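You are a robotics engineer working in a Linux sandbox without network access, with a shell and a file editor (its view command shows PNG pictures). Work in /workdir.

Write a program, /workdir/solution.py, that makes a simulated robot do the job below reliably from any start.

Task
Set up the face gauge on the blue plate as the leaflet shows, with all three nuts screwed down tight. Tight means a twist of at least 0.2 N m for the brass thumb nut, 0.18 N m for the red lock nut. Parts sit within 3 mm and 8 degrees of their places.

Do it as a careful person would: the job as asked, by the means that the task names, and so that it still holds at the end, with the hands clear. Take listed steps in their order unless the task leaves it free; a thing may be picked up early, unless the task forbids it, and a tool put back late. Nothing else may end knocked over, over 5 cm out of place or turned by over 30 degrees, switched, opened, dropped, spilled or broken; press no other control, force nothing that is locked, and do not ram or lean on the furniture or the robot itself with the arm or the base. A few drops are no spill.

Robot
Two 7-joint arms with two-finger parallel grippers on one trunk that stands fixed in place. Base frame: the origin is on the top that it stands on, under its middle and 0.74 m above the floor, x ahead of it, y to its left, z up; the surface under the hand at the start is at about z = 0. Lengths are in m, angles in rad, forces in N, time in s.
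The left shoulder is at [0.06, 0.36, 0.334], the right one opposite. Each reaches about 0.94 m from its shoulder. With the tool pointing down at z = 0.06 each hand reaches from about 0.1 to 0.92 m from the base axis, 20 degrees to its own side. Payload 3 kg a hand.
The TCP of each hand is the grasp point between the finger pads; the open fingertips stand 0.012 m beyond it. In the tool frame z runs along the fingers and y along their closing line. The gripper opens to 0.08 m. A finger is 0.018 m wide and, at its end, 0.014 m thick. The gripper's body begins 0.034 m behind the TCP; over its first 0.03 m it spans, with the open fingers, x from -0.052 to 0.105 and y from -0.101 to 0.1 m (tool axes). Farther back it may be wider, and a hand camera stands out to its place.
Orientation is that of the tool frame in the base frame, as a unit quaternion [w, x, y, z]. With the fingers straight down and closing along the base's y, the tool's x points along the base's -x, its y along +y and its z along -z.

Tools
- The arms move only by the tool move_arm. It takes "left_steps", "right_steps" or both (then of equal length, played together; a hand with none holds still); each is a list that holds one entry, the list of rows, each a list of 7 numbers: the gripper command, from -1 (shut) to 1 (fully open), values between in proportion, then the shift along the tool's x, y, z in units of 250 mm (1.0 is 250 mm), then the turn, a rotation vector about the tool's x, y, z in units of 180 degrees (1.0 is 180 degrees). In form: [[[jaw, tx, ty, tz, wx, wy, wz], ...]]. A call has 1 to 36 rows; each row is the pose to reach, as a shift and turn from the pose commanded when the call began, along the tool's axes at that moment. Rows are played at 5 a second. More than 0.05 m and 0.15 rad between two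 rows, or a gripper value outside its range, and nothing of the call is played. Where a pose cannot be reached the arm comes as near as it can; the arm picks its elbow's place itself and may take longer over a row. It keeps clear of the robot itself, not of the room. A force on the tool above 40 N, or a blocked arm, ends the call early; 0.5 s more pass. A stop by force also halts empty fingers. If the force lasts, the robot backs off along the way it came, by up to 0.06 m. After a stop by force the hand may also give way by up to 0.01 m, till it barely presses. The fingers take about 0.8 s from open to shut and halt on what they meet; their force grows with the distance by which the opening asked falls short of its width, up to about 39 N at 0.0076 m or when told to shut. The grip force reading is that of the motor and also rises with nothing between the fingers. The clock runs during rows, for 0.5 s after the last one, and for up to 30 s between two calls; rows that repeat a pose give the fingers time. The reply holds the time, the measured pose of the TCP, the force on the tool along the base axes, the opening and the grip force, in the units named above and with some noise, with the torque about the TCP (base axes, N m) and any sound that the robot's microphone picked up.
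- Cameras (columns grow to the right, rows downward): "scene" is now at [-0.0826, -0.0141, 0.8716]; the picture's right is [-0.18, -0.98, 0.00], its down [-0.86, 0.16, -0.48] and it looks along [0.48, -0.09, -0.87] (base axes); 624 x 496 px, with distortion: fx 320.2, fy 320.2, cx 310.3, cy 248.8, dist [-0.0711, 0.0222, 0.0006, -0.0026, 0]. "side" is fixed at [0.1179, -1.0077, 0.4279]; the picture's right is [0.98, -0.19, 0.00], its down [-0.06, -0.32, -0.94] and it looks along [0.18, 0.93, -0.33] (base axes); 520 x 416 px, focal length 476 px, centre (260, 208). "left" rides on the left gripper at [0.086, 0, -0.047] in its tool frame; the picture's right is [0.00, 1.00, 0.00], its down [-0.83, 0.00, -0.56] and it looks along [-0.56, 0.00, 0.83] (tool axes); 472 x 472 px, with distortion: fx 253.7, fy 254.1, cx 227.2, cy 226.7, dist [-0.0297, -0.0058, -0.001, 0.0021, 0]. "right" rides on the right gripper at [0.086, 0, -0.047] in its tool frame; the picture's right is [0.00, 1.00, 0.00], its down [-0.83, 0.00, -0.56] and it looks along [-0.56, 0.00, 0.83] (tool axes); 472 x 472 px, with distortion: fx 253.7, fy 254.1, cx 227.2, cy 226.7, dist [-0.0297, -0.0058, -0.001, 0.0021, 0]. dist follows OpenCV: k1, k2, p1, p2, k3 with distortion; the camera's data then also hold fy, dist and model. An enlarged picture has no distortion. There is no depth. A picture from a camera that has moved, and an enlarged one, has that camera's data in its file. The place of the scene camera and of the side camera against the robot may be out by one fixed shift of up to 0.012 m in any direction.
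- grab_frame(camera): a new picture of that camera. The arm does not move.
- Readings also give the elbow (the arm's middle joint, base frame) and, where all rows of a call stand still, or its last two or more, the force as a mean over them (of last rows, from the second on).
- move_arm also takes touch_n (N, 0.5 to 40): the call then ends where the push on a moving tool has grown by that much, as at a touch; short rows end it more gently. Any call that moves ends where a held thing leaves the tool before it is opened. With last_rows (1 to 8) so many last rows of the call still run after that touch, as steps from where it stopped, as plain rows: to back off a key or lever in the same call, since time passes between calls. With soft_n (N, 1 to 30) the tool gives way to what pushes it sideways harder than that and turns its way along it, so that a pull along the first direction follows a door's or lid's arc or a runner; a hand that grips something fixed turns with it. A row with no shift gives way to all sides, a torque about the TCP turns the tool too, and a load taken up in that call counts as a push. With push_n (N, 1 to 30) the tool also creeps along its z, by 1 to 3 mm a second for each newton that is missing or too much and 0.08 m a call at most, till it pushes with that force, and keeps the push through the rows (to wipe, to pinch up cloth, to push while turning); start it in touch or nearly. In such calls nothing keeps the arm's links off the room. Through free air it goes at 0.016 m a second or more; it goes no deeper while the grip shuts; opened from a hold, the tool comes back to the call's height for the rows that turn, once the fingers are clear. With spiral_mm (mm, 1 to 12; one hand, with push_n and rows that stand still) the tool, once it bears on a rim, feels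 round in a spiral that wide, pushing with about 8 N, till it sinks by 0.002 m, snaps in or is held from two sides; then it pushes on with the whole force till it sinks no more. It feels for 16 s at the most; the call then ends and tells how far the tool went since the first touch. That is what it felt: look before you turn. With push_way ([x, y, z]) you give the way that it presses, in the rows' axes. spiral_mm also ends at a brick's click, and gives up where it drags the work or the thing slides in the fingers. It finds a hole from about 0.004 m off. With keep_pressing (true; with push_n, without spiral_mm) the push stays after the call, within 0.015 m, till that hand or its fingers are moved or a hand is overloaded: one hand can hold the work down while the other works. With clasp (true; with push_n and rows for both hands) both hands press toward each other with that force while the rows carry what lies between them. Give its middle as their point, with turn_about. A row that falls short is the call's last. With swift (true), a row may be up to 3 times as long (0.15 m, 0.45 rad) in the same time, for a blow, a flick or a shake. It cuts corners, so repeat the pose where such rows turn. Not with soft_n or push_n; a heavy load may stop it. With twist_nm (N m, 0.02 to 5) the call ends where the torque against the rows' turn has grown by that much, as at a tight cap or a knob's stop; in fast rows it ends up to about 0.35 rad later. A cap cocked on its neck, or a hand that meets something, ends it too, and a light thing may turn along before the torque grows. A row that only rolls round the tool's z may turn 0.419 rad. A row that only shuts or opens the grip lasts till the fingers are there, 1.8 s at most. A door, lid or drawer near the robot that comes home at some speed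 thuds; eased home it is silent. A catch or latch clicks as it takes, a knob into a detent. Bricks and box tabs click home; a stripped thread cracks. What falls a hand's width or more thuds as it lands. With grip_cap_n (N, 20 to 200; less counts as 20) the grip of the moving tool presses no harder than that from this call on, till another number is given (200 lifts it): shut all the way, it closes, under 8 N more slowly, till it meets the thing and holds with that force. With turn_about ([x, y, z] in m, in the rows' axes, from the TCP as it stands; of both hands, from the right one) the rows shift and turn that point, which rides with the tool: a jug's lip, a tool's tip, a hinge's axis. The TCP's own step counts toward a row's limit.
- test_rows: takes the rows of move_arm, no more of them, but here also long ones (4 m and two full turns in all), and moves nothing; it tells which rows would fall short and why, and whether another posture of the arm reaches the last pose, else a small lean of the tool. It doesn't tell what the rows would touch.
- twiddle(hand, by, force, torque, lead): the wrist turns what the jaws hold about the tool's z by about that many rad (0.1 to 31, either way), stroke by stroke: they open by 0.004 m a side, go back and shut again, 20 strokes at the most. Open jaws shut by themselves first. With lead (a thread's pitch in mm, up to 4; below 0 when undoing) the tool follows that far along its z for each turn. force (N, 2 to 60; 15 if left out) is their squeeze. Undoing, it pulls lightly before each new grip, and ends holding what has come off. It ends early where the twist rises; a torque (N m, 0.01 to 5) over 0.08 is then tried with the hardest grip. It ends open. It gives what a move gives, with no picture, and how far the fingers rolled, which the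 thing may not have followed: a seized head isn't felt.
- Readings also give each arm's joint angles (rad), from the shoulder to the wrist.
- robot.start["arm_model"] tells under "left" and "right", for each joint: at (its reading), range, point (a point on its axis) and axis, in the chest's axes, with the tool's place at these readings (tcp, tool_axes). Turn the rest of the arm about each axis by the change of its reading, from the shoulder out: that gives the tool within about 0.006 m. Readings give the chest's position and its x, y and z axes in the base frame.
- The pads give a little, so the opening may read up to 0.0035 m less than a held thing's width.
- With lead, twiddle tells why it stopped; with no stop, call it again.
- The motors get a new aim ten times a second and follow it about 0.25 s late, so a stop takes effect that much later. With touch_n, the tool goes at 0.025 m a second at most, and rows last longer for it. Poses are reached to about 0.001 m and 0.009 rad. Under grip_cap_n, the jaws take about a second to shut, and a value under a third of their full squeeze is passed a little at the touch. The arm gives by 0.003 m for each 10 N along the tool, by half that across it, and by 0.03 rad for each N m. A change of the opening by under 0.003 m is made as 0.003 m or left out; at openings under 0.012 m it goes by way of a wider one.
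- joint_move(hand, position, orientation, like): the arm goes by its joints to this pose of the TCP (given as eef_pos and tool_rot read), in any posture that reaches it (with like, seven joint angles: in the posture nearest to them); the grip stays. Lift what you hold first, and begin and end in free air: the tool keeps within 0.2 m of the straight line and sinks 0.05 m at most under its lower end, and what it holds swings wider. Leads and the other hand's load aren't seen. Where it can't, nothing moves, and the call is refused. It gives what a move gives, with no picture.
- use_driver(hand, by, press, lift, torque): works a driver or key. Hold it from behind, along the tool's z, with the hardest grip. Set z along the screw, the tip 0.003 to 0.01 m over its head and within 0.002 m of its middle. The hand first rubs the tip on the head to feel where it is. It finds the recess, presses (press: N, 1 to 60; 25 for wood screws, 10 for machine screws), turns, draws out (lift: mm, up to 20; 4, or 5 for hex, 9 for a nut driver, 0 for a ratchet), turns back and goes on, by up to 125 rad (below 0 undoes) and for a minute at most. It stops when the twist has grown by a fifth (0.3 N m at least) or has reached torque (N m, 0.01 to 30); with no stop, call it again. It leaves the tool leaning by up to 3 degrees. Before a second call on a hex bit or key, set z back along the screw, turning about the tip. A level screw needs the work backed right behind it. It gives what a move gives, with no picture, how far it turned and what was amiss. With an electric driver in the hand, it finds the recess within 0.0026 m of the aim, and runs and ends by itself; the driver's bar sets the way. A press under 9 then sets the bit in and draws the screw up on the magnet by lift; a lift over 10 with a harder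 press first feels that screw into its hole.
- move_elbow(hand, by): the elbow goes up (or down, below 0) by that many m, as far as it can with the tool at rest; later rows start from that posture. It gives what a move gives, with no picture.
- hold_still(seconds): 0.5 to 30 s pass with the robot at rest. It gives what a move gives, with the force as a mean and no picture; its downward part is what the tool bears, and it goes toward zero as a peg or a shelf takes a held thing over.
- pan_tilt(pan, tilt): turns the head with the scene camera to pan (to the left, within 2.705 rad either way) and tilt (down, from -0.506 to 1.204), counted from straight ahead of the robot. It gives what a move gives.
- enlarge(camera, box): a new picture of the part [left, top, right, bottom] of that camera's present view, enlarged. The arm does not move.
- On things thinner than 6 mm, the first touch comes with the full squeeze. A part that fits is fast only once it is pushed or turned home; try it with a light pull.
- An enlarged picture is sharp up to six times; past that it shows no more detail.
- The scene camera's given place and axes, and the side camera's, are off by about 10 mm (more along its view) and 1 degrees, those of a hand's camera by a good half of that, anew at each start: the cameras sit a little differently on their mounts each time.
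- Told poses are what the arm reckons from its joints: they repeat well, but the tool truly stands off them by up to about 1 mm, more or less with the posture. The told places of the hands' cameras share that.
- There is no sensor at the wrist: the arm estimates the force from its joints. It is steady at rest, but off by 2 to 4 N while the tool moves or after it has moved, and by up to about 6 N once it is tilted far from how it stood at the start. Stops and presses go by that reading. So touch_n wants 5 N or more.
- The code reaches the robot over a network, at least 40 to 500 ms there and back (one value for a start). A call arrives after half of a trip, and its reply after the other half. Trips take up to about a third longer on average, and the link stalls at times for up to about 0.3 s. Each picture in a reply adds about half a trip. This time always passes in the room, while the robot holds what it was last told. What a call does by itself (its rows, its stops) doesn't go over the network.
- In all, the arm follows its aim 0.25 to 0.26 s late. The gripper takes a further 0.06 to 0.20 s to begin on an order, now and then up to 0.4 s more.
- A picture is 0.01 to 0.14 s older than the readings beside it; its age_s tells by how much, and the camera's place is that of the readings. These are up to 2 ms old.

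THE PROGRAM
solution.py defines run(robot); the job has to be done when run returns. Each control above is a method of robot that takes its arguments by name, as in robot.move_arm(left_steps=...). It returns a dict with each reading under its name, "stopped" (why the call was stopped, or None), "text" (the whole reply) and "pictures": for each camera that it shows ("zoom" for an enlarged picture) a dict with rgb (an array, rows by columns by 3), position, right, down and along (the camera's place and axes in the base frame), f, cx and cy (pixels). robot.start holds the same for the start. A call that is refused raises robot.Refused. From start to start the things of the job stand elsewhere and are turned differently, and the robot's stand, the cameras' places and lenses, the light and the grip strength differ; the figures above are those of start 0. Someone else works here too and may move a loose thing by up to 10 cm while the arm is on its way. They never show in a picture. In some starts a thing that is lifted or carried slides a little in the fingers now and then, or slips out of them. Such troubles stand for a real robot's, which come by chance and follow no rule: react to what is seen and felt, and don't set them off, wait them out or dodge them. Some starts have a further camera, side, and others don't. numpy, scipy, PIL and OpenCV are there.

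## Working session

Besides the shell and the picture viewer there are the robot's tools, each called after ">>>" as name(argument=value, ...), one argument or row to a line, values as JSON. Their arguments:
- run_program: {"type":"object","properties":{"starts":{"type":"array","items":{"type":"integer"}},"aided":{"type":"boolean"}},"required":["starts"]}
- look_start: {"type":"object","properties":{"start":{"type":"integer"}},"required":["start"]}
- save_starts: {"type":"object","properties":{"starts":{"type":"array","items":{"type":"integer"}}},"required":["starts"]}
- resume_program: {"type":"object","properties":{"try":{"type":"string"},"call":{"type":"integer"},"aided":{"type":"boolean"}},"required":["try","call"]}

Start 0 reads:
t: 0.0
left_eef_pos: [0.5159, 0.1062, 0.3501]
left_tool_rot: [0.0, -0.001, 1.0, 0.0]
left_contact_force: [0.0, 0.0, 0.0]
left_wrist_torque: [0.0, 0.0, 0.0]
left_width: 0.0801
left_grasp_force: 0.0
left_joint angles: [0.431, -0.091, 0.075, 2.128, 0.007, 1.105, 0.503]
left_elbow: [0.106, 0.332, 0.6559]
right_eef_pos: [0.5604, -0.3689, 0.3382]
right_tool_rot: [0.0, 0.0, 1.0, 0.0]
right_contact_force: [0.0, 0.0, 0.0]
right_wrist_torque: [0.0, 0.0, 0.0]
right_width: 0.0801
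right_grasp_force: 0.0
right_joint angles: [-0.016, -0.145, -0.002, 2.22, 0.0, 1.066, -0.019]
right_elbow: [0.096, -0.3611, 0.659]
chest position: [-0.0001, -0.0, 0.3341]
chest axes: [[1.0, 0.0004, 0.0], [-0.0004, 1.0, 0.0], [0.0, 0.0, 1.0]]
head pan, tilt: [-0.18, 1.065]
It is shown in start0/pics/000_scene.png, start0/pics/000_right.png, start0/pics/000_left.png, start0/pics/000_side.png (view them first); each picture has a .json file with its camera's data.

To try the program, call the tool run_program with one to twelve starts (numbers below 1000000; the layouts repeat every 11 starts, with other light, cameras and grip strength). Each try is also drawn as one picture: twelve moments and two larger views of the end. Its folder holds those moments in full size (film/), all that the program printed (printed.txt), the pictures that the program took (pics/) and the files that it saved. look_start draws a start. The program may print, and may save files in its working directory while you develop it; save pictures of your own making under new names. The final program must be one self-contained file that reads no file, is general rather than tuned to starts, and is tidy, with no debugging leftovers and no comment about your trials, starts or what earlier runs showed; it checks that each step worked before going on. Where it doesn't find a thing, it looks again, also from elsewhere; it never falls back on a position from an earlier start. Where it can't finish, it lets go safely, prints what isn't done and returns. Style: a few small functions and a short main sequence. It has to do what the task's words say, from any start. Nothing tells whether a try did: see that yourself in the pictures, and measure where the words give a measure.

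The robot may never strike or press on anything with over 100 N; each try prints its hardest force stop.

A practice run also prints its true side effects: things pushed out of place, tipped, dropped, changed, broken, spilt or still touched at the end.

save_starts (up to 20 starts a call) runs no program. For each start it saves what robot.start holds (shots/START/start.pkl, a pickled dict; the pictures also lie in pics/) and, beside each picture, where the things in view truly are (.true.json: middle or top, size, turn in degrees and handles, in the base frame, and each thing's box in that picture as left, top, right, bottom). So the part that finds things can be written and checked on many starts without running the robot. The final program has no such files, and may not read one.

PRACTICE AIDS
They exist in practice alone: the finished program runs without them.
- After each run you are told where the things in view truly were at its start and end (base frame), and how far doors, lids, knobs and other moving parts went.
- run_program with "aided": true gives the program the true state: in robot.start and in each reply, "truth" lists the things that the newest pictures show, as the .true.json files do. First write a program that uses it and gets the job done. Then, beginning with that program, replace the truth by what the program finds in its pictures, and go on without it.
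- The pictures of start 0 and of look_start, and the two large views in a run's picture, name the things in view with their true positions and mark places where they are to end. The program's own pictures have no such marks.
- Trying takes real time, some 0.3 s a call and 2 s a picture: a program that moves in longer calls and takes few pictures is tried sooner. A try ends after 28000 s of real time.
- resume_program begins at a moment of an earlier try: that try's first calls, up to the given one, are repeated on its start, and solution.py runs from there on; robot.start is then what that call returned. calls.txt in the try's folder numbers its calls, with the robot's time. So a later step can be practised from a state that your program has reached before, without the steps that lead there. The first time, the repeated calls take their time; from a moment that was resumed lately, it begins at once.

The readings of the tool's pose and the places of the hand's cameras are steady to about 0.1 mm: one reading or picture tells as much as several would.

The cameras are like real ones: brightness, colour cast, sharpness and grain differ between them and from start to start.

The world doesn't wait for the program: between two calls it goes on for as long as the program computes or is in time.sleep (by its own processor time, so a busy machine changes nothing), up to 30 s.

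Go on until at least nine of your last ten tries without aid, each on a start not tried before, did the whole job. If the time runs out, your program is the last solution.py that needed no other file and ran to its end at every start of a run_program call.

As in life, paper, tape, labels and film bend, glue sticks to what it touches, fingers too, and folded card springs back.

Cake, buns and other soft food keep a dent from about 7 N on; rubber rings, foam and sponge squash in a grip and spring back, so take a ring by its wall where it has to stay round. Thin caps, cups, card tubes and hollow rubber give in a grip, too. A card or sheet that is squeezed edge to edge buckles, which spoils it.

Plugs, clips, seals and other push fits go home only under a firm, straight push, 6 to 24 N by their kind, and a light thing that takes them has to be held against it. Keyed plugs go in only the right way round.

```bash
cd /workdir; ls -laR . | head -50; for f in start0/pics/*.json; do echo $f; cat $f; echo; done; nproc; free -g; python3 -V
```

```text
.:
total 16
drwxr-xr-x  4 agent agent 4096 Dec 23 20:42 .
drwxr-xr-x 22 root  root  4096 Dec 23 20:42 ..
drwxr-xr-x  2 agent agent 4096 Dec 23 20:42 pics
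drwxr-xr-x  3 agent agent 4096 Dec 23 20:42 start0

./pics:
total 8
drwxr-xr-x 2 agent agent 4096 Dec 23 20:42 .
drwxr-xr-x 4 agent agent 4096 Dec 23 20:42 ..

./start0:
total 12
drwxr-xr-x 3 agent agent 4096 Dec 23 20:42 .
drwxr-xr-x 4 agent agent 4096 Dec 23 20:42 ..
drwxr-xr-x 2 agent agent 4096 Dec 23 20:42 pics

./start0/pics:
total 1432
drwxr-xr-x 2 agent agent   4096 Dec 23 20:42 .
drwxr-xr-x 3 agent agent   4096 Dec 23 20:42 ..
-rw-r--r-- 1 agent agent    274 Jan  1  1970 000_left.json
-rw-r--r-- 1 agent agent 316992 Jan  1  1970 000_left.png
-rw-r--r-- 1 agent agent    271 Jan  1  1970 000_right.json
-rw-r--r-- 1 agent agent 349521 Jan  1  1970 000_right.png
-rw-r--r-- 1 agent agent    279 Jan  1  1970 000_scene.json
-rw-r--r-- 1 agent agent 413455 Jan  1  1970 000_scene.png
-rw-r--r-- 1 agent agent    198 Jan  1  1970 000_side.json
-rw-r--r-- 1 agent agent 353550 Jan  1  1970 000_side.png
start0/pics/000_left.json
{"position": [0.4297, 0.1051, 0.3974], "right": [-0.0006, 1.0, 0.0001], "down": [0.8273, 0.0004, 0.5617], "along": [0.5617, 0.0004, -0.8273], "f": 253.7, "cx": 227.2, "cy": 226.7, "fy": 254.1, "dist": [-0.0297, -0.0058, -0.001, 0.0021, 0], "model": "radial", "age_s": 0.029}
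start0/pics/000_right.json
{"position": [0.4748, -0.369, 0.3857], "right": [-0.0002, 1.0, 0.0], "down": [0.8275, 0.0001, 0.5615], "along": [0.5615, 0.0001, -0.8275], "f": 253.7, "cx": 227.2, "cy": 226.7, "fy": 254.1, "dist": [-0.0297, -0.0058, -0.001, 0.0021, 0], "model": "radial", "age_s": 0.023}
start0/pics/000_scene.json
{"position": [-0.0826, -0.0141, 0.8716], "right": [-0.179, -0.9838, 0.0], "down": [-0.8607, 0.1566, -0.4845], "along": [0.4766, -0.0867, -0.8748], "f": 320.2, "cx": 310.3, "cy": 248.8, "fy": 320.2, "dist": [-0.0711, 0.0222, 0.0006, -0.0026, 0], "model": "radial", "age_s": 0.026}
start0/pics/000_side.json
{"position": [0.1179, -1.0077, 0.4279], "right": [0.9827, -0.1854, 0.0], "down": [-0.0606, -0.3214, -0.945], "along": [0.1752, 0.9286, -0.3271], "f": 476.3, "cx": 260.0, "cy": 208.0, "age_s": 0.042}
2
               total        used        free      shared  buff/cache   available
Mem:               3           0           3           0           0           3
Swap:              0           0           0
Python 3.13.15
```

View /workdir/start0/pics/000_scene.png

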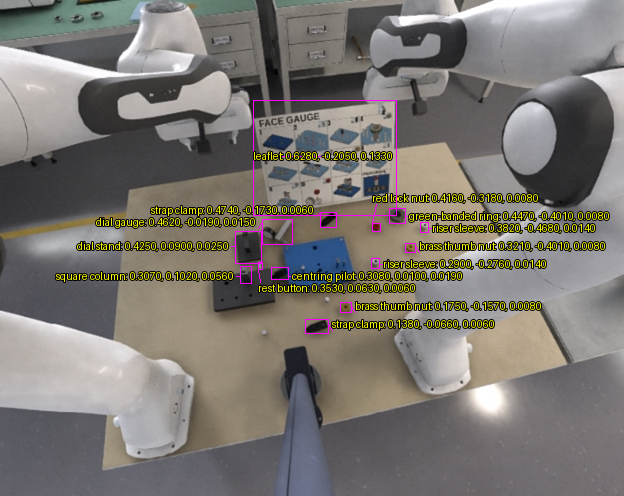

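View /workdir/start0/pics/000_right.png

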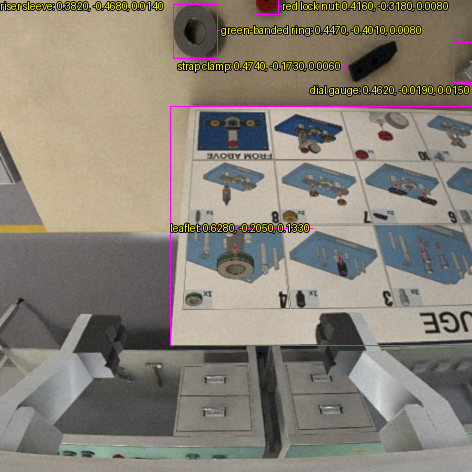

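View /workdir/start0/pics/000_left.png

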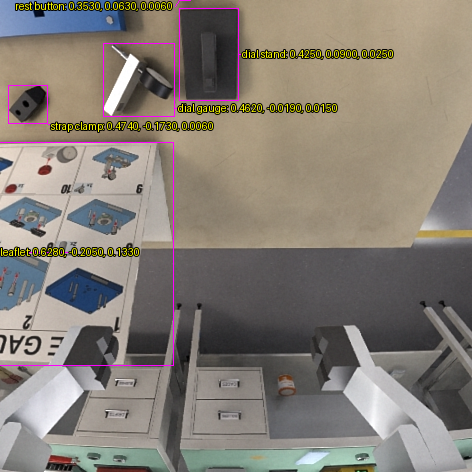

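View /workdir/start0/pics/000_side.png

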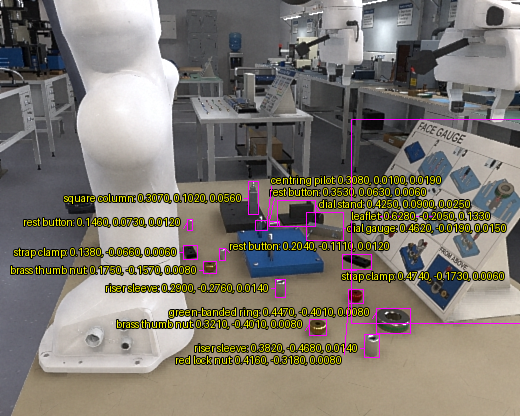

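>>> save_starts(
  starts=[0,1,2,3,4,5,6,7,8,9,10],
)

```text
shots/0: start.pkl, pics/000_scene.true.json, pics/000_right.true.json, pics/000_left.true.json, pics/000_side.true.json
shots/1: start.pkl, pics/000_scene.true.json, pics/000_right.true.json, pics/000_left.true.json, pics/000_side.true.json
shots/2: start.pkl, pics/000_scene.true.json, pics/000_right.true.json, pics/000_left.true.json, pics/000_side.true.json
shots/3: start.pkl, pics/000_scene.true.json, pics/000_right.true.json, pics/000_left.true.json, pics/000_side.true.json
shots/4: start.pkl, pics/000_scene.true.json, pics/000_right.true.json, pics/000_left.true.json, pics/000_side.true.json
shots/5: start.pkl, pics/000_scene.true.json, pics/000_right.true.json, pics/000_left.true.json, pics/000_side.true.json
shots/6: start.pkl, pics/000_scene.true.json, pics/000_right.true.json, pics/000_left.true.json, pics/000_side.true.json
shots/7: start.pkl, pics/000_scene.true.json, pics/000_right.true.json, pics/000_left.true.json, pics/000_side.true.json
shots/8: start.pkl, pics/000_scene.true.json, pics/000_right.true.json, pics/000_left.true.json, pics/000_side.true.json
shots/9: start.pkl, pics/000_scene.true.json, pics/000_right.true.json, pics/000_left.true.json, pics/000_side.true.json
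shots/10: start.pkl, pics/000_scene.true.json, pics/000_right.true.json, pics/000_left.true.json, pics/000_side.true.json
```

```bash
cd /workdir; cat > solution.py <<'EOF'
import numpy as np, pickle
def run(robot):
    s = robot.start
    print({k: v for k, v in s.items() if k not in ("pictures",)})
    r = robot.enlarge(camera="scene", box=[250, 95, 400, 220])
    print(r["text"])
    print({k: v for k, v in r.items() if k not in ("pictures",)})
    print({k: {a: (b if a != "rgb" else b.shape) for a, b in v.items()} for k, v in r["pictures"].items()})
    r = robot.enlarge(camera="right", box=[170, 100, 472, 350])
    r = robot.enlarge(camera="scene", box=[200, 200, 440, 350])
    print([m for m in dir(robot) if not m.startswith("_")])
EOF
```

```text
(no output)
```

>>> run_program(
  starts=[0],
  aided=true,
)

```text
start 0: the program ran to its end; ended at 0 s after 3 calls; force stops 0; side effects: none; picture: runs/002_start0/film.png
truly, at the start (base frame, m): rest button middle [0.146, 0.073, 0.012], turned 83.0 degrees; rest button middle [0.204, -0.111, 0.012], turned -16.0 degrees; rest button middle [0.353, 0.063, 0.006], turned 91.0 degrees; centring pilot middle [0.308, 0.01, 0.019], turned 44.0 degrees; green-banded ring middle [0.447, -0.401, 0.008], turned -4.0 degrees; riser sleeve middle [0.29, -0.276, 0.014], turned -121.0 degrees; strap clamp middle [0.138, -0.066, 0.006], turned -81.0 degrees; riser sleeve middle [0.382, -0.468, 0.014], turned -30.0 degrees; strap clamp middle [0.474, -0.173, 0.006], turned -56.0 degrees; square column middle [0.307, 0.102, 0.056], turned -91.0 degrees; dial gauge middle [0.462, -0.019, 0.015], turned -128.0 degrees; brass thumb nut middle [0.321, -0.401, 0.008], turned 93.0 degrees; brass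 thumb nut middle [0.175, -0.157, 0.008], turned 173.0 degrees; red lock nut middle [0.416, -0.318, 0.008], turned -51.0 degrees; leaflet middle [0.628, -0.205, 0.133], turned -90.0 degrees; dial stand middle [0.425, 0.09, 0.025], turned -90.0 degrees
truly, at the end (base frame, m): rest button middle [0.146, 0.073, 0.012], turned 83.0 degrees; rest button middle [0.204, -0.111, 0.012], turned -16.0 degrees; rest button middle [0.353, 0.063, 0.006], turned 91.0 degrees; centring pilot middle [0.308, 0.01, 0.019], turned 44.0 degrees; green-banded ring middle [0.447, -0.401, 0.008], turned -4.0 degrees; riser sleeve middle [0.29, -0.276, 0.014], turned -121.0 degrees; strap clamp middle [0.138, -0.066, 0.006], turned -81.0 degrees; riser sleeve middle [0.382, -0.468, 0.014], turned -30.0 degrees; strap clamp middle [0.474, -0.173, 0.006], turned -56.0 degrees; square column middle [0.307, 0.102, 0.056], turned -91.0 degrees; dial gauge middle [0.462, -0.019, 0.015], turned -128.0 degrees; brass thumb nut middle [0.321, -0.401, 0.008], turned 93.0 degrees; brass thumb nut middle [0.175, -0.157, 0.008], turned 173.0 degrees; red lock nut middle [0.416, -0.318, 0.008], turned -51.0 degrees; leaflet middle [0.628, -0.205, 0.133], turned -90.0 degrees; dial stand middle [0.425, 0.09, 0.025], turned -90.0 degrees
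yaw': 83.0, 'tilt': 0, 'foot_top_z': [0.0, 0.024]}, {'name': 'rest button', 'centre': [0.204, -0.111, 0.012], 'size': [0.012, 0.012, 0.024], 'yaw': -16.0, 'tilt': 0, 'foot_top_z': [0.0, 0.024]}, {'name': 'rest button', 'centre': [0.353, 0.063, 0.006], 'size': [0.012, 0.012, 0.024], 'yaw': 91.0, 'tilt': 90, 'foot_top_z': [-0.002, 0.014]}, {'name': 'centring pilot', 'centre': [0.308, 0.01, 0.019], 'size': [0.025, 0.025, 0.049], 'yaw': 44.0, 'tilt': 52, 'foot_top_z': [-0.009, 0.047]}, {'name': 'green-banded ring', 'centre': [0.447, -0.401, 0.008], 'size': [0.052, 0.052, 0.015], 'yaw': -4.0, 'tilt': 0, 'foot_top_z': [0.0, 0.015]}, {'name': 'riser sleeve', 'centre': [0.29, -0.276, 0.014], 'size': [0.018, 0.018, 0.027], 'yaw': -121.0, 'tilt': 0, 'foot_top_z': [0.0, 0.027]}, {'name': 'strap clamp', 'centre': [0.138, -0.066, 0.006], 'size': [0.06, 0.022, 0.011], 'yaw': -81.0, 'tilt': 0, 'foot_top_z': [0.0, 0.011]}, {'name': 'riser sleeve', 'centre': [0.382, -0.468, 0.014], 'size': [0.018, 0.018, 0.027], 'yaw': -30.0, 'tilt': 0, 'foot_top_z': [0.0, 0.027]}, {'name': 'strap clamp', 'centre': [0.474, -0.173, 0.006], 'size': [0.06, 0.022, 0.011], 'yaw': -56.0, 'tilt': 0, 'foot_top_z': [0.0, 0.011]}, {'name': 'square column', 'centre': [0.307, 0.102, 0.056], 'size': [0.02, 0.02, 0.101], 'yaw': -91.0, 'tilt': 0, 'foot_top_z': [0.005, 0.106]}, {'name': 'dial gauge', 'centre': [0.462, -0.019, 0.015], 'size': [0.042, 0.081, 0.093], 'yaw': -128.0, 'tilt': 77, 'foot_top_z': [-0.016, 0.046]}, {'name': 'brass thumb nut', 'centre': [0.321, -0.401, 0.008], 'size': [0.026, 0.026, 0.015], 'yaw': 93.0, 'tilt': 0, 'foot_top_z': [0.0, 0.015]}, {'name': 'brass thumb nut', 'centre': [0.175, -0.157, 0.008], 'size': [0.026, 0.026, 0.015], 'yaw': 173.0, 'tilt': 0, 'foot_top_z': [0.0, 0.015]}, {'name': 'red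 lock nut', 'centre': [0.416, -0.318, 0.008], 'size': [0.025, 0.025, 0.015], 'yaw': -51.0, 'tilt': 0, 'foot_top_z': [0.0, 0.015]}, {'name': 'leaflet', 'centre': [0.628, -0.205, 0.133], 'size': [0.42, 0.193, 0.265], 'yaw': -90.0, 'tilt': 0, 'foot_top_z': [0.0, 0.265]}, {'name': 'dial stand', 'centre': [0.425, 0.09, 0.025], 'size': [0.07, 0.1, 0.05], 'yaw': -90.0, 'tilt': 0, 'foot_top_z': [0.0, 0.05]}]}
{'zoom': {'position': array([-0.0827, -0.0141,  0.8716]), 'right': array([-0.1794, -0.9838,  0.    ]), 'down': array([-0.8606,  0.1569, -0.4845]), 'along': array([ 0.4766, -0.0869, -0.8748]), 'f': 1236.8, 'cx': 252.0, 'cy': 607.9, 'age_s': 0.039, 'rgb': (497, 624, 3)}}
['Refused', 'start']
```

```bash
cd /workdir; ls -R runs | head -60; cat runs/002_start0/printed.txt | cut -c1-6000; cat runs/002_start0/calls.txt; cat shots/0/pics/000_scene.true.json
```

```text
runs:
002_start0

runs/002_start0:
calls.txt
film
film.png
pics
printed.txt
solution.py

runs/002_start0/film:
00_0s.png
01_0s.png
02_0s.png
03_0s.png
04_0s.png
05_0s.png
06_0s.png
07_0s.png
08_0s.png
09_0s.png
10_0s.png
11_0s.png

runs/002_start0/pics:
000_left.json
000_left.png
000_right.json
000_right.png
000_scene.json
000_scene.png
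000_side.json
000_side.png
001_zoom.json
001_zoom.png
002_zoom.json
002_zoom.png
003_zoom.json
003_zoom.png
{'stopped': None, 'text': 't: 0.0\nleft_eef_pos: [0.5159, 0.1062, 0.3501]\nleft_tool_rot: [0.0, -0.001, 1.0, 0.0]\nleft_contact_force: [0.0, 0.0, 0.0]\nleft_wrist_torque: [0.0, 0.0, 0.0]\nleft_width: 0.0801\nleft_grasp_force: 0.0\nleft_joint angles: [0.431, -0.091, 0.075, 2.128, 0.007, 1.105, 0.503]\nleft_elbow: [0.106, 0.332, 0.6559]\nright_eef_pos: [0.5604, -0.3689, 0.3382]\nright_tool_rot: [0.0, 0.0, 1.0, 0.0]\nright_contact_force: [0.0, 0.0, 0.0]\nright_wrist_torque: [0.0, 0.0, 0.0]\nright_width: 0.0801\nright_grasp_force: 0.0\nright_joint angles: [-0.016, -0.145, -0.002, 2.22, 0.0, 1.066, -0.019]\nright_elbow: [0.096, -0.3611, 0.659]\nchest position: [-0.0001, -0.0, 0.3341]\nchest axes: [[1.0, 0.0004, 0.0], [-0.0004, 1.0, 0.0], [0.0, 0.0, 1.0]]\nhead pan, tilt: [-0.18, 1.065]', 't': 0.0, 'left_eef_pos': [0.5159, 0.1062, 0.3501], 'left_tool_rot': [0.0, -0.001, 1.0, 0.0], 'left_contact_force': [0.0, 0.0, 0.0], 'left_wrist_torque': [0.0, 0.0, 0.0], 'left_width': 0.0801, 'left_grasp_force': 0.0, 'left_joint angles': [0.431, -0.091, 0.075, 2.128, 0.007, 1.105, 0.503], 'left_elbow': [0.106, 0.332, 0.6559], 'right_eef_pos': [0.5604, -0.3689, 0.3382], 'right_tool_rot': [0.0, 0.0, 1.0, 0.0], 'right_contact_force': [0.0, 0.0, 0.0], 'right_wrist_torque': [0.0, 0.0, 0.0], 'right_width': 0.0801, 'right_grasp_force': 0.0, 'right_joint angles': [-0.016, -0.145, -0.002, 2.22, 0.0, 1.066, -0.019], 'right_elbow': [0.096, -0.3611, 0.659], 'chest position': [-0.0001, -0.0, 0.3341], 'chest axes': [[1.0, 0.0004, 0.0], [-0.0004, 1.0, 0.0], [0.0, 0.0, 1.0]], 'head pan, tilt': [-0.18, 1.065], 'truth': [{'name': 'rest button', 'centre': [0.146, 0.073, 0.012], 'size': [0.012, 0.012, 0.024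], 'yaw': 83.0, 'tilt': 0, 'foot_top_z': [0.0, 0.024]}, {'name': 'rest button', 'centre': [0.204, -0.111, 0.012], 'size': [0.012, 0.012, 0.024], 'yaw': -16.0, 'tilt': 0, 'foot_top_z': [0.0, 0.024]}, {'name': 'rest button', 'centre': [0.353, 0.063, 0.006], 'size': [0.012, 0.012, 0.024], 'yaw': 91.0, 'tilt': 90, 'foot_top_z': [-0.002, 0.014]}, {'name': 'centring pilot', 'centre': [0.308, 0.01, 0.019], 'size': [0.025, 0.025, 0.049], 'yaw': 44.0, 'tilt': 52, 'foot_top_z': [-0.009, 0.047]}, {'name': 'green-banded ring', 'centre': [0.447, -0.401, 0.008], 'size': [0.052, 0.052, 0.015], 'yaw': -4.0, 'tilt': 0, 'foot_top_z': [0.0, 0.015]}, {'name': 'riser sleeve', 'centre': [0.29, -0.276, 0.014], 'size': [0.018, 0.018, 0.027], 'yaw': -121.0, 'tilt': 0, 'foot_top_z': [0.0, 0.027]}, {'name': 'strap clamp', 'centre': [0.138, -0.066, 0.006], 'size': [0.06, 0.022, 0.011], 'yaw': -81.0, 'tilt': 0, 'foot_top_z': [0.0, 0.011]}, {'name': 'riser sleeve', 'centre': [0.382, -0.468, 0.014], 'size': [0.018, 0.018, 0.027], 'yaw': -30.0, 'tilt': 0, 'foot_top_z': [0.0, 0.027]}, {'name': 'strap clamp', 'centre': [0.474, -0.173, 0.006], 'size': [0.06, 0.022, 0.011], 'yaw': -56.0, 'tilt': 0, 'foot_top_z': [0.0, 0.011]}, {'name': 'square column', 'centre': [0.307, 0.102, 0.056], 'size': [0.02, 0.02, 0.101], 'yaw': -91.0, 'tilt': 0, 'foot_top_z': [0.005, 0.106]}, {'name': 'dial gauge', 'centre': [0.462, -0.019, 0.015], 'size': [0.042, 0.081, 0.093], 'yaw': -128.0, 'tilt': 77, 'foot_top_z': [-0.016, 0.046]}, {'name': 'brass thumb nut', 'centre': [0.321, -0.401, 0.008], 'size': [0.026, 0.026, 0.015], 'yaw': 93.0, 'tilt': 0, 'foot_top_z': [0.0, 0.015]}, {'name': 'brass thumb nut', 'centre': [0.175, -0.157, 0.008], 'size': [0.026, 0.026, 0.015], 'yaw': 173.0, 'tilt': 0, 'foot_top_z': [0.0, 0.015]}, {'name':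 'red lock nut', 'centre': [0.416, -0.318, 0.008], 'size': [0.025, 0.025, 0.015], 'yaw': -51.0, 'tilt': 0, 'foot_top_z': [0.0, 0.015]}, {'name': 'leaflet', 'centre': [0.628, -0.205, 0.133], 'size': [0.42, 0.193, 0.265], 'yaw': -90.0, 'tilt': 0, 'foot_top_z': [0.0, 0.265]}, {'name': 'dial stand', 'centre': [0.425, 0.09, 0.025], 'size': [0.07, 0.1, 0.05], 'yaw': -90.0, 'tilt': 0, 'foot_top_z': [0.0, 0.05]}], 'arm_model': {'left': {'at': [0.43145, -0.09023, 0.07487, 2.12721, 0.00768, 1.1041, 0.50318], 'range': [[-2.86234, 2.86234], [-1.72788, 1.72788], [-2.86234, 2.86234], [0.10472, 3.03687], [-2.86234, 2.86234], [-0.57596, 3.12414], [-3.64774, 2.07694]], 'point': [[0.06, 0.36, 0.0], [0.06, 0.36, 0.0], [0.0341, 0.3719, 0.3147], [0.106, 0.332, 0.3222], [0.4388, 0.1484, 0.2232], [0.4388, 0.1484, 0.2232], [0.5159, 0.106, 0.1162]], 'axis': [[0.0, 0.0, -1.0], [0.4182, 0.9084, 0.0], [0.0819, -0.0377, -0.9959], [0.4846, 0.8747, 0.0067], [-0.7828, 0.4302, 0.4496], [0.4816, 0.8764, -0.0001], [-0.0002, 0.0002, 1.0]], 'slides': [False, False, False, False, False, False, False], 'tcp': [0.5159, 0.106, 0.0162], 'tool_axes': [[-1.0, -0.0007, -0.0002], [-0.0007, 1.0, -0.0002], [0.0002, -0.0002, -1.0]]}, 'right': {'at': [-0.01623, -0.14416, -0.00209, 2.21936, -0.00035, 1.0664, -0.01833], 'range': [[-2.86234, 2.86234], [-1.72788, 1.72788], [-2.86234, 2.86234], [0.10472, 3.03687], [-2.86234, 2.86234], [-0.57596, 3.12414], [-3.64774, 2.07694]], 'point': [[0.06, -0.36, 0.0], [0.06, -0.36, 0.0], [0.0146, -0.3593, 0.3128], [0.0963, -0.3608, 0.3246], [0.4722, -0.3675, 0.2112], [0.4722, -0.3675, 0.2112], [0.5602, -0.3691, 0.1042]], 'axis': [[0.0, 0.0, 1.0], [0.0161, 0.9999, 0.0], [-0.1436, 0.0023, 0.9896], [0.0181, 0.9998, 0.0003], [0.8753, -0.0157, -0.4834], [0.018, 0.9998, 0.0], [-0.0001, 0.0, -1.0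]], 'slides': [False, False, False, False, False, False, False], 'tcp': [0.5602, -0.3691, 0.0042], 'tool_axes': [[-1.0, -0.0004, 0.0001], [-0.0004, 1.0, 0.0], [-0.0001, 0.0, -1.0]]}}}
3.86 times; it has an f, cx and cy of its own
{'stopped': None, 'text': '3.86 times; it has an f, cx and cy of its own', '3.86 times; it has an f, cx and cy of its own': '', 'truth': [{'name': 'rest button', 'centre': [0.146, 0.073, 0.012], 'size': [0.012, 0.012, 0.024], 'yaw': 83.0, 'tilt': 0, 'foot_top_z': [0.0, 0.024]}, {'name': 'rest button', 'centre': [0.204, -0.111, 0.012], 'size': [0.012, 0.012, 0.024], 'yaw': -16.0, 'tilt': 0, 'foot_top_z': [0.0, 0.024]}, {'name': 'rest button', 'centre': [0.353, 0.063, 0.006], 'size': [0.012, 0.012, 0.024], 'yaw': 91.0, 'tilt': 90, 'foot_top_z': [-0.002, 0.014]}, {'name': 'centring pilot', 'centre': [0.308, 0.01, 0.019], 'size': [0.025, 0.025, 0.049], 'yaw': 44.0, 'tilt': 52, 'foot_top_z': [-0.009, 0.047]}, {'name': 'green-banded ring', 'centre': [0.447, -0.401, 0.008], 'size': [0.052, 0.052, 0.015], 'yaw': -4.0, 'tilt': 0, 'foot_top_z': [0.0, 0.015]}, {'name': 'riser sleeve', 'centre': [0.29, -0.276, 0.014], 'size': [0.018, 0.018, 0.027], 'yaw': -121.0, 'tilt': 0, 'foot_top_z': [0.0, 0.027]}, {'name': 'strap clamp', 'centre': [0.138, -0.066, 0.006], 'size': [0.06, 0.022, 0.011], 'yaw': -81.0, 'tilt': 0, 'foot_top_z': [0.0, 0.011]}, {'name': 'riser sleeve', 'centre': [0.382, -0.468, 0.014], 'size': [0.018, 0.018, 0.027], 'yaw': -30.0, 'tilt': 0, 'foot_top_z': [0.0, 0.027]}, {'name': 'strap clamp', 'centre': [0.474, -0.173, 0.006], 'size': [0.06, 0.022, 0.011], 'yaw': -56.0, 'tilt': 0, 'foot_top_z': [0.0, 0.011]}, {'name': 'square column', 'centre': [0.307, 0.102, 0.056], 'size': [0.02, 0.02, 0.101], 'yaw': -91.0, 'tilt': 0, 'foot_top_z': [0.005, 0.106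]}, {'name': 'dial gauge', 'centre': [0.462, -0.019, 0.015], 'size': [0.042, 0.081, 0.093], 'yaw': -128.0, 'tilt': 77, 'foot_top_z': [-0.016, 0.046]}, {'name': 'brass thumb nut', 'centre': [0.321, -0.401, 0.008], 'size': [0.026, 0.026, 0.015], 'yaw': 93.0, 'tilt': 0, 'foot_top_z': [0.0, 0.015]}, {'name': 'brass thumb nut', 'centre': [0.175, -0.157, 0.008], 'size': [0.026, 0.026, 0.015], 'yaw': 173.0, 'tilt': 0, 'foot_top_z': [0.0, 0.015]}, {'name': 'red lock nut', 'centre': [0.416, -0.318, 0.008], 'size': [0.025, 0.025, 0.015], 'yaw': -51.0, 'tilt': 0, 'foot_top_z': [0.0, 0.015]}, {'name': 'leaflet', 'centre': [0.628, -0.205, 0.133], 'size': [0.42, 0.193, 0.265], 'yaw': -90.0, 'tilt': 0, 'foot_top_z': [0.0, 0.265]}, {'name': 'dial stand', 'centre': [0.425, 0.09, 0.025], 'size': [0.07, 0.1, 0.05], 'yaw': -90.0, 'tilt': 0, 'foot_top_z': [0.0, 0.05]}]}
{'zoom': {'position': array([-0.0827, -0.0141,  0.8716]), 'right': array([-0.1794, -0.9838,  0.    ]), 'down': array([-0.8606,  0.1569, -0.4845]), 'along': array([ 0.4766, -0.0869, -0.8748]), 'f': 1236.8, 'cx': 252.0, 'cy': 607.9, 'age_s': 0.039, 'rgb': (497, 624, 3)}}
['Refused', 'start']
1 0.1 s enlarge
2 0.2 s enlarge
3 0.4 s enlarge
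{"time_s": 0.0, "things": [{"name": "rest button", "centre": [0.146, 0.073, 0.012], "size": [0.012, 0.012, 0.024], "yaw": 83.0, "tilt": 0, "foot_top_z": [0.0, 0.024]}, {"name": "rest button", "centre": [0.204, -0.111, 0.012], "size": [0.012, 0.012, 0.024], "yaw": -16.0, "tilt": 0, "foot_top_z": [0.0, 0.024]}, {"name": "rest button", "centre": [0.353, 0.063, 0.006], "size": [0.012, 0.012, 0.024], "yaw": 91.0, "tilt": 90, "foot_top_z": [-0.002, 0.014], "box": [258, 262, 262, 269]}, {"name": "centring pilot", "centre": [0.308, 0.01, 0.019], "size": [0.025, 0.025, 0.049], "yaw": 44.0, "tilt": 52, "foot_top_z": [-0.009, 0.047], "box": [271, 267, 288, 279]}, {"name": "green-banded ring", "centre": [0.447, -0.401, 0.008], "size": [0.052, 0.052, 0.015], "yaw": -4.0, "tilt": 0, "foot_top_z": [0.0, 0.015], "box": [389, 208, 405, 223]}, {"name": "riser sleeve", "centre": [0.29, -0.276, 0.014], "size": [0.018, 0.018, 0.027], "yaw": -121.0, "tilt": 0, "foot_top_z": [0.0, 0.027], "box": [371, 258, 379, 268]}, {"name": "strap clamp", "centre": [0.138, -0.066, 0.006], "size": [0.06, 0.022, 0.011], "yaw": -81.0, "tilt": 0, "foot_top_z": [0.0, 0.011], "box": [305, 319, 328, 333]}, {"name": "riser sleeve", "centre": [0.382, -0.468, 0.014], "size": [0.018, 0.018, 0.027], "yaw": -30.0, "tilt": 0, "foot_top_z": [0.0, 0.027], "box": [420, 222, 428, 232]}, {"name": "strap clamp", "centre": [0.474, -0.173, 0.006], "size": [0.06, 0.022, 0.011], "yaw": -56.0, "tilt": 0, "foot_top_z": [0.0, 0.011], "box": [320, 212, 336, 227]}, {"name": "square column", "centre": [0.307, 0.102, 0.056], "size": [0.02, 0.02, 0.101], "yaw": -91.0, "tilt": 0, "foot_top_z": [0.005, 0.106], "box": [240, 266, 251, 283]}, {"name": "dial gauge", "centre": [0.462, -0.019, 0.015], "size": [0.042, 0.081, 0.093], "yaw": -128.0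, "tilt": 77, "foot_top_z": [-0.016, 0.046], "box": [262, 219, 292, 244]}, {"name": "brass thumb nut", "centre": [0.321, -0.401, 0.008], "size": [0.026, 0.026, 0.015], "yaw": 93.0, "tilt": 0, "foot_top_z": [0.0, 0.015], "box": [405, 243, 415, 252]}, {"name": "brass thumb nut", "centre": [0.175, -0.157, 0.008], "size": [0.026, 0.026, 0.015], "yaw": 173.0, "tilt": 0, "foot_top_z": [0.0, 0.015], "box": [340, 302, 351, 312]}, {"name": "red lock nut", "centre": [0.416, -0.318, 0.008], "size": [0.025, 0.025, 0.015], "yaw": -51.0, "tilt": 0, "foot_top_z": [0.0, 0.015], "box": [372, 223, 380, 231]}, {"name": "leaflet", "centre": [0.628, -0.205, 0.133], "size": [0.42, 0.193, 0.265], "yaw": -90.0, "tilt": 0, "foot_top_z": [0.0, 0.265], "box": [253, 100, 396, 215]}, {"name": "dial stand", "centre": [0.425, 0.09, 0.025], "size": [0.07, 0.1, 0.05], "yaw": -90.0, "tilt": 0, "foot_top_z": [0.0, 0.05], "box": [235, 231, 261, 263]}]}
```

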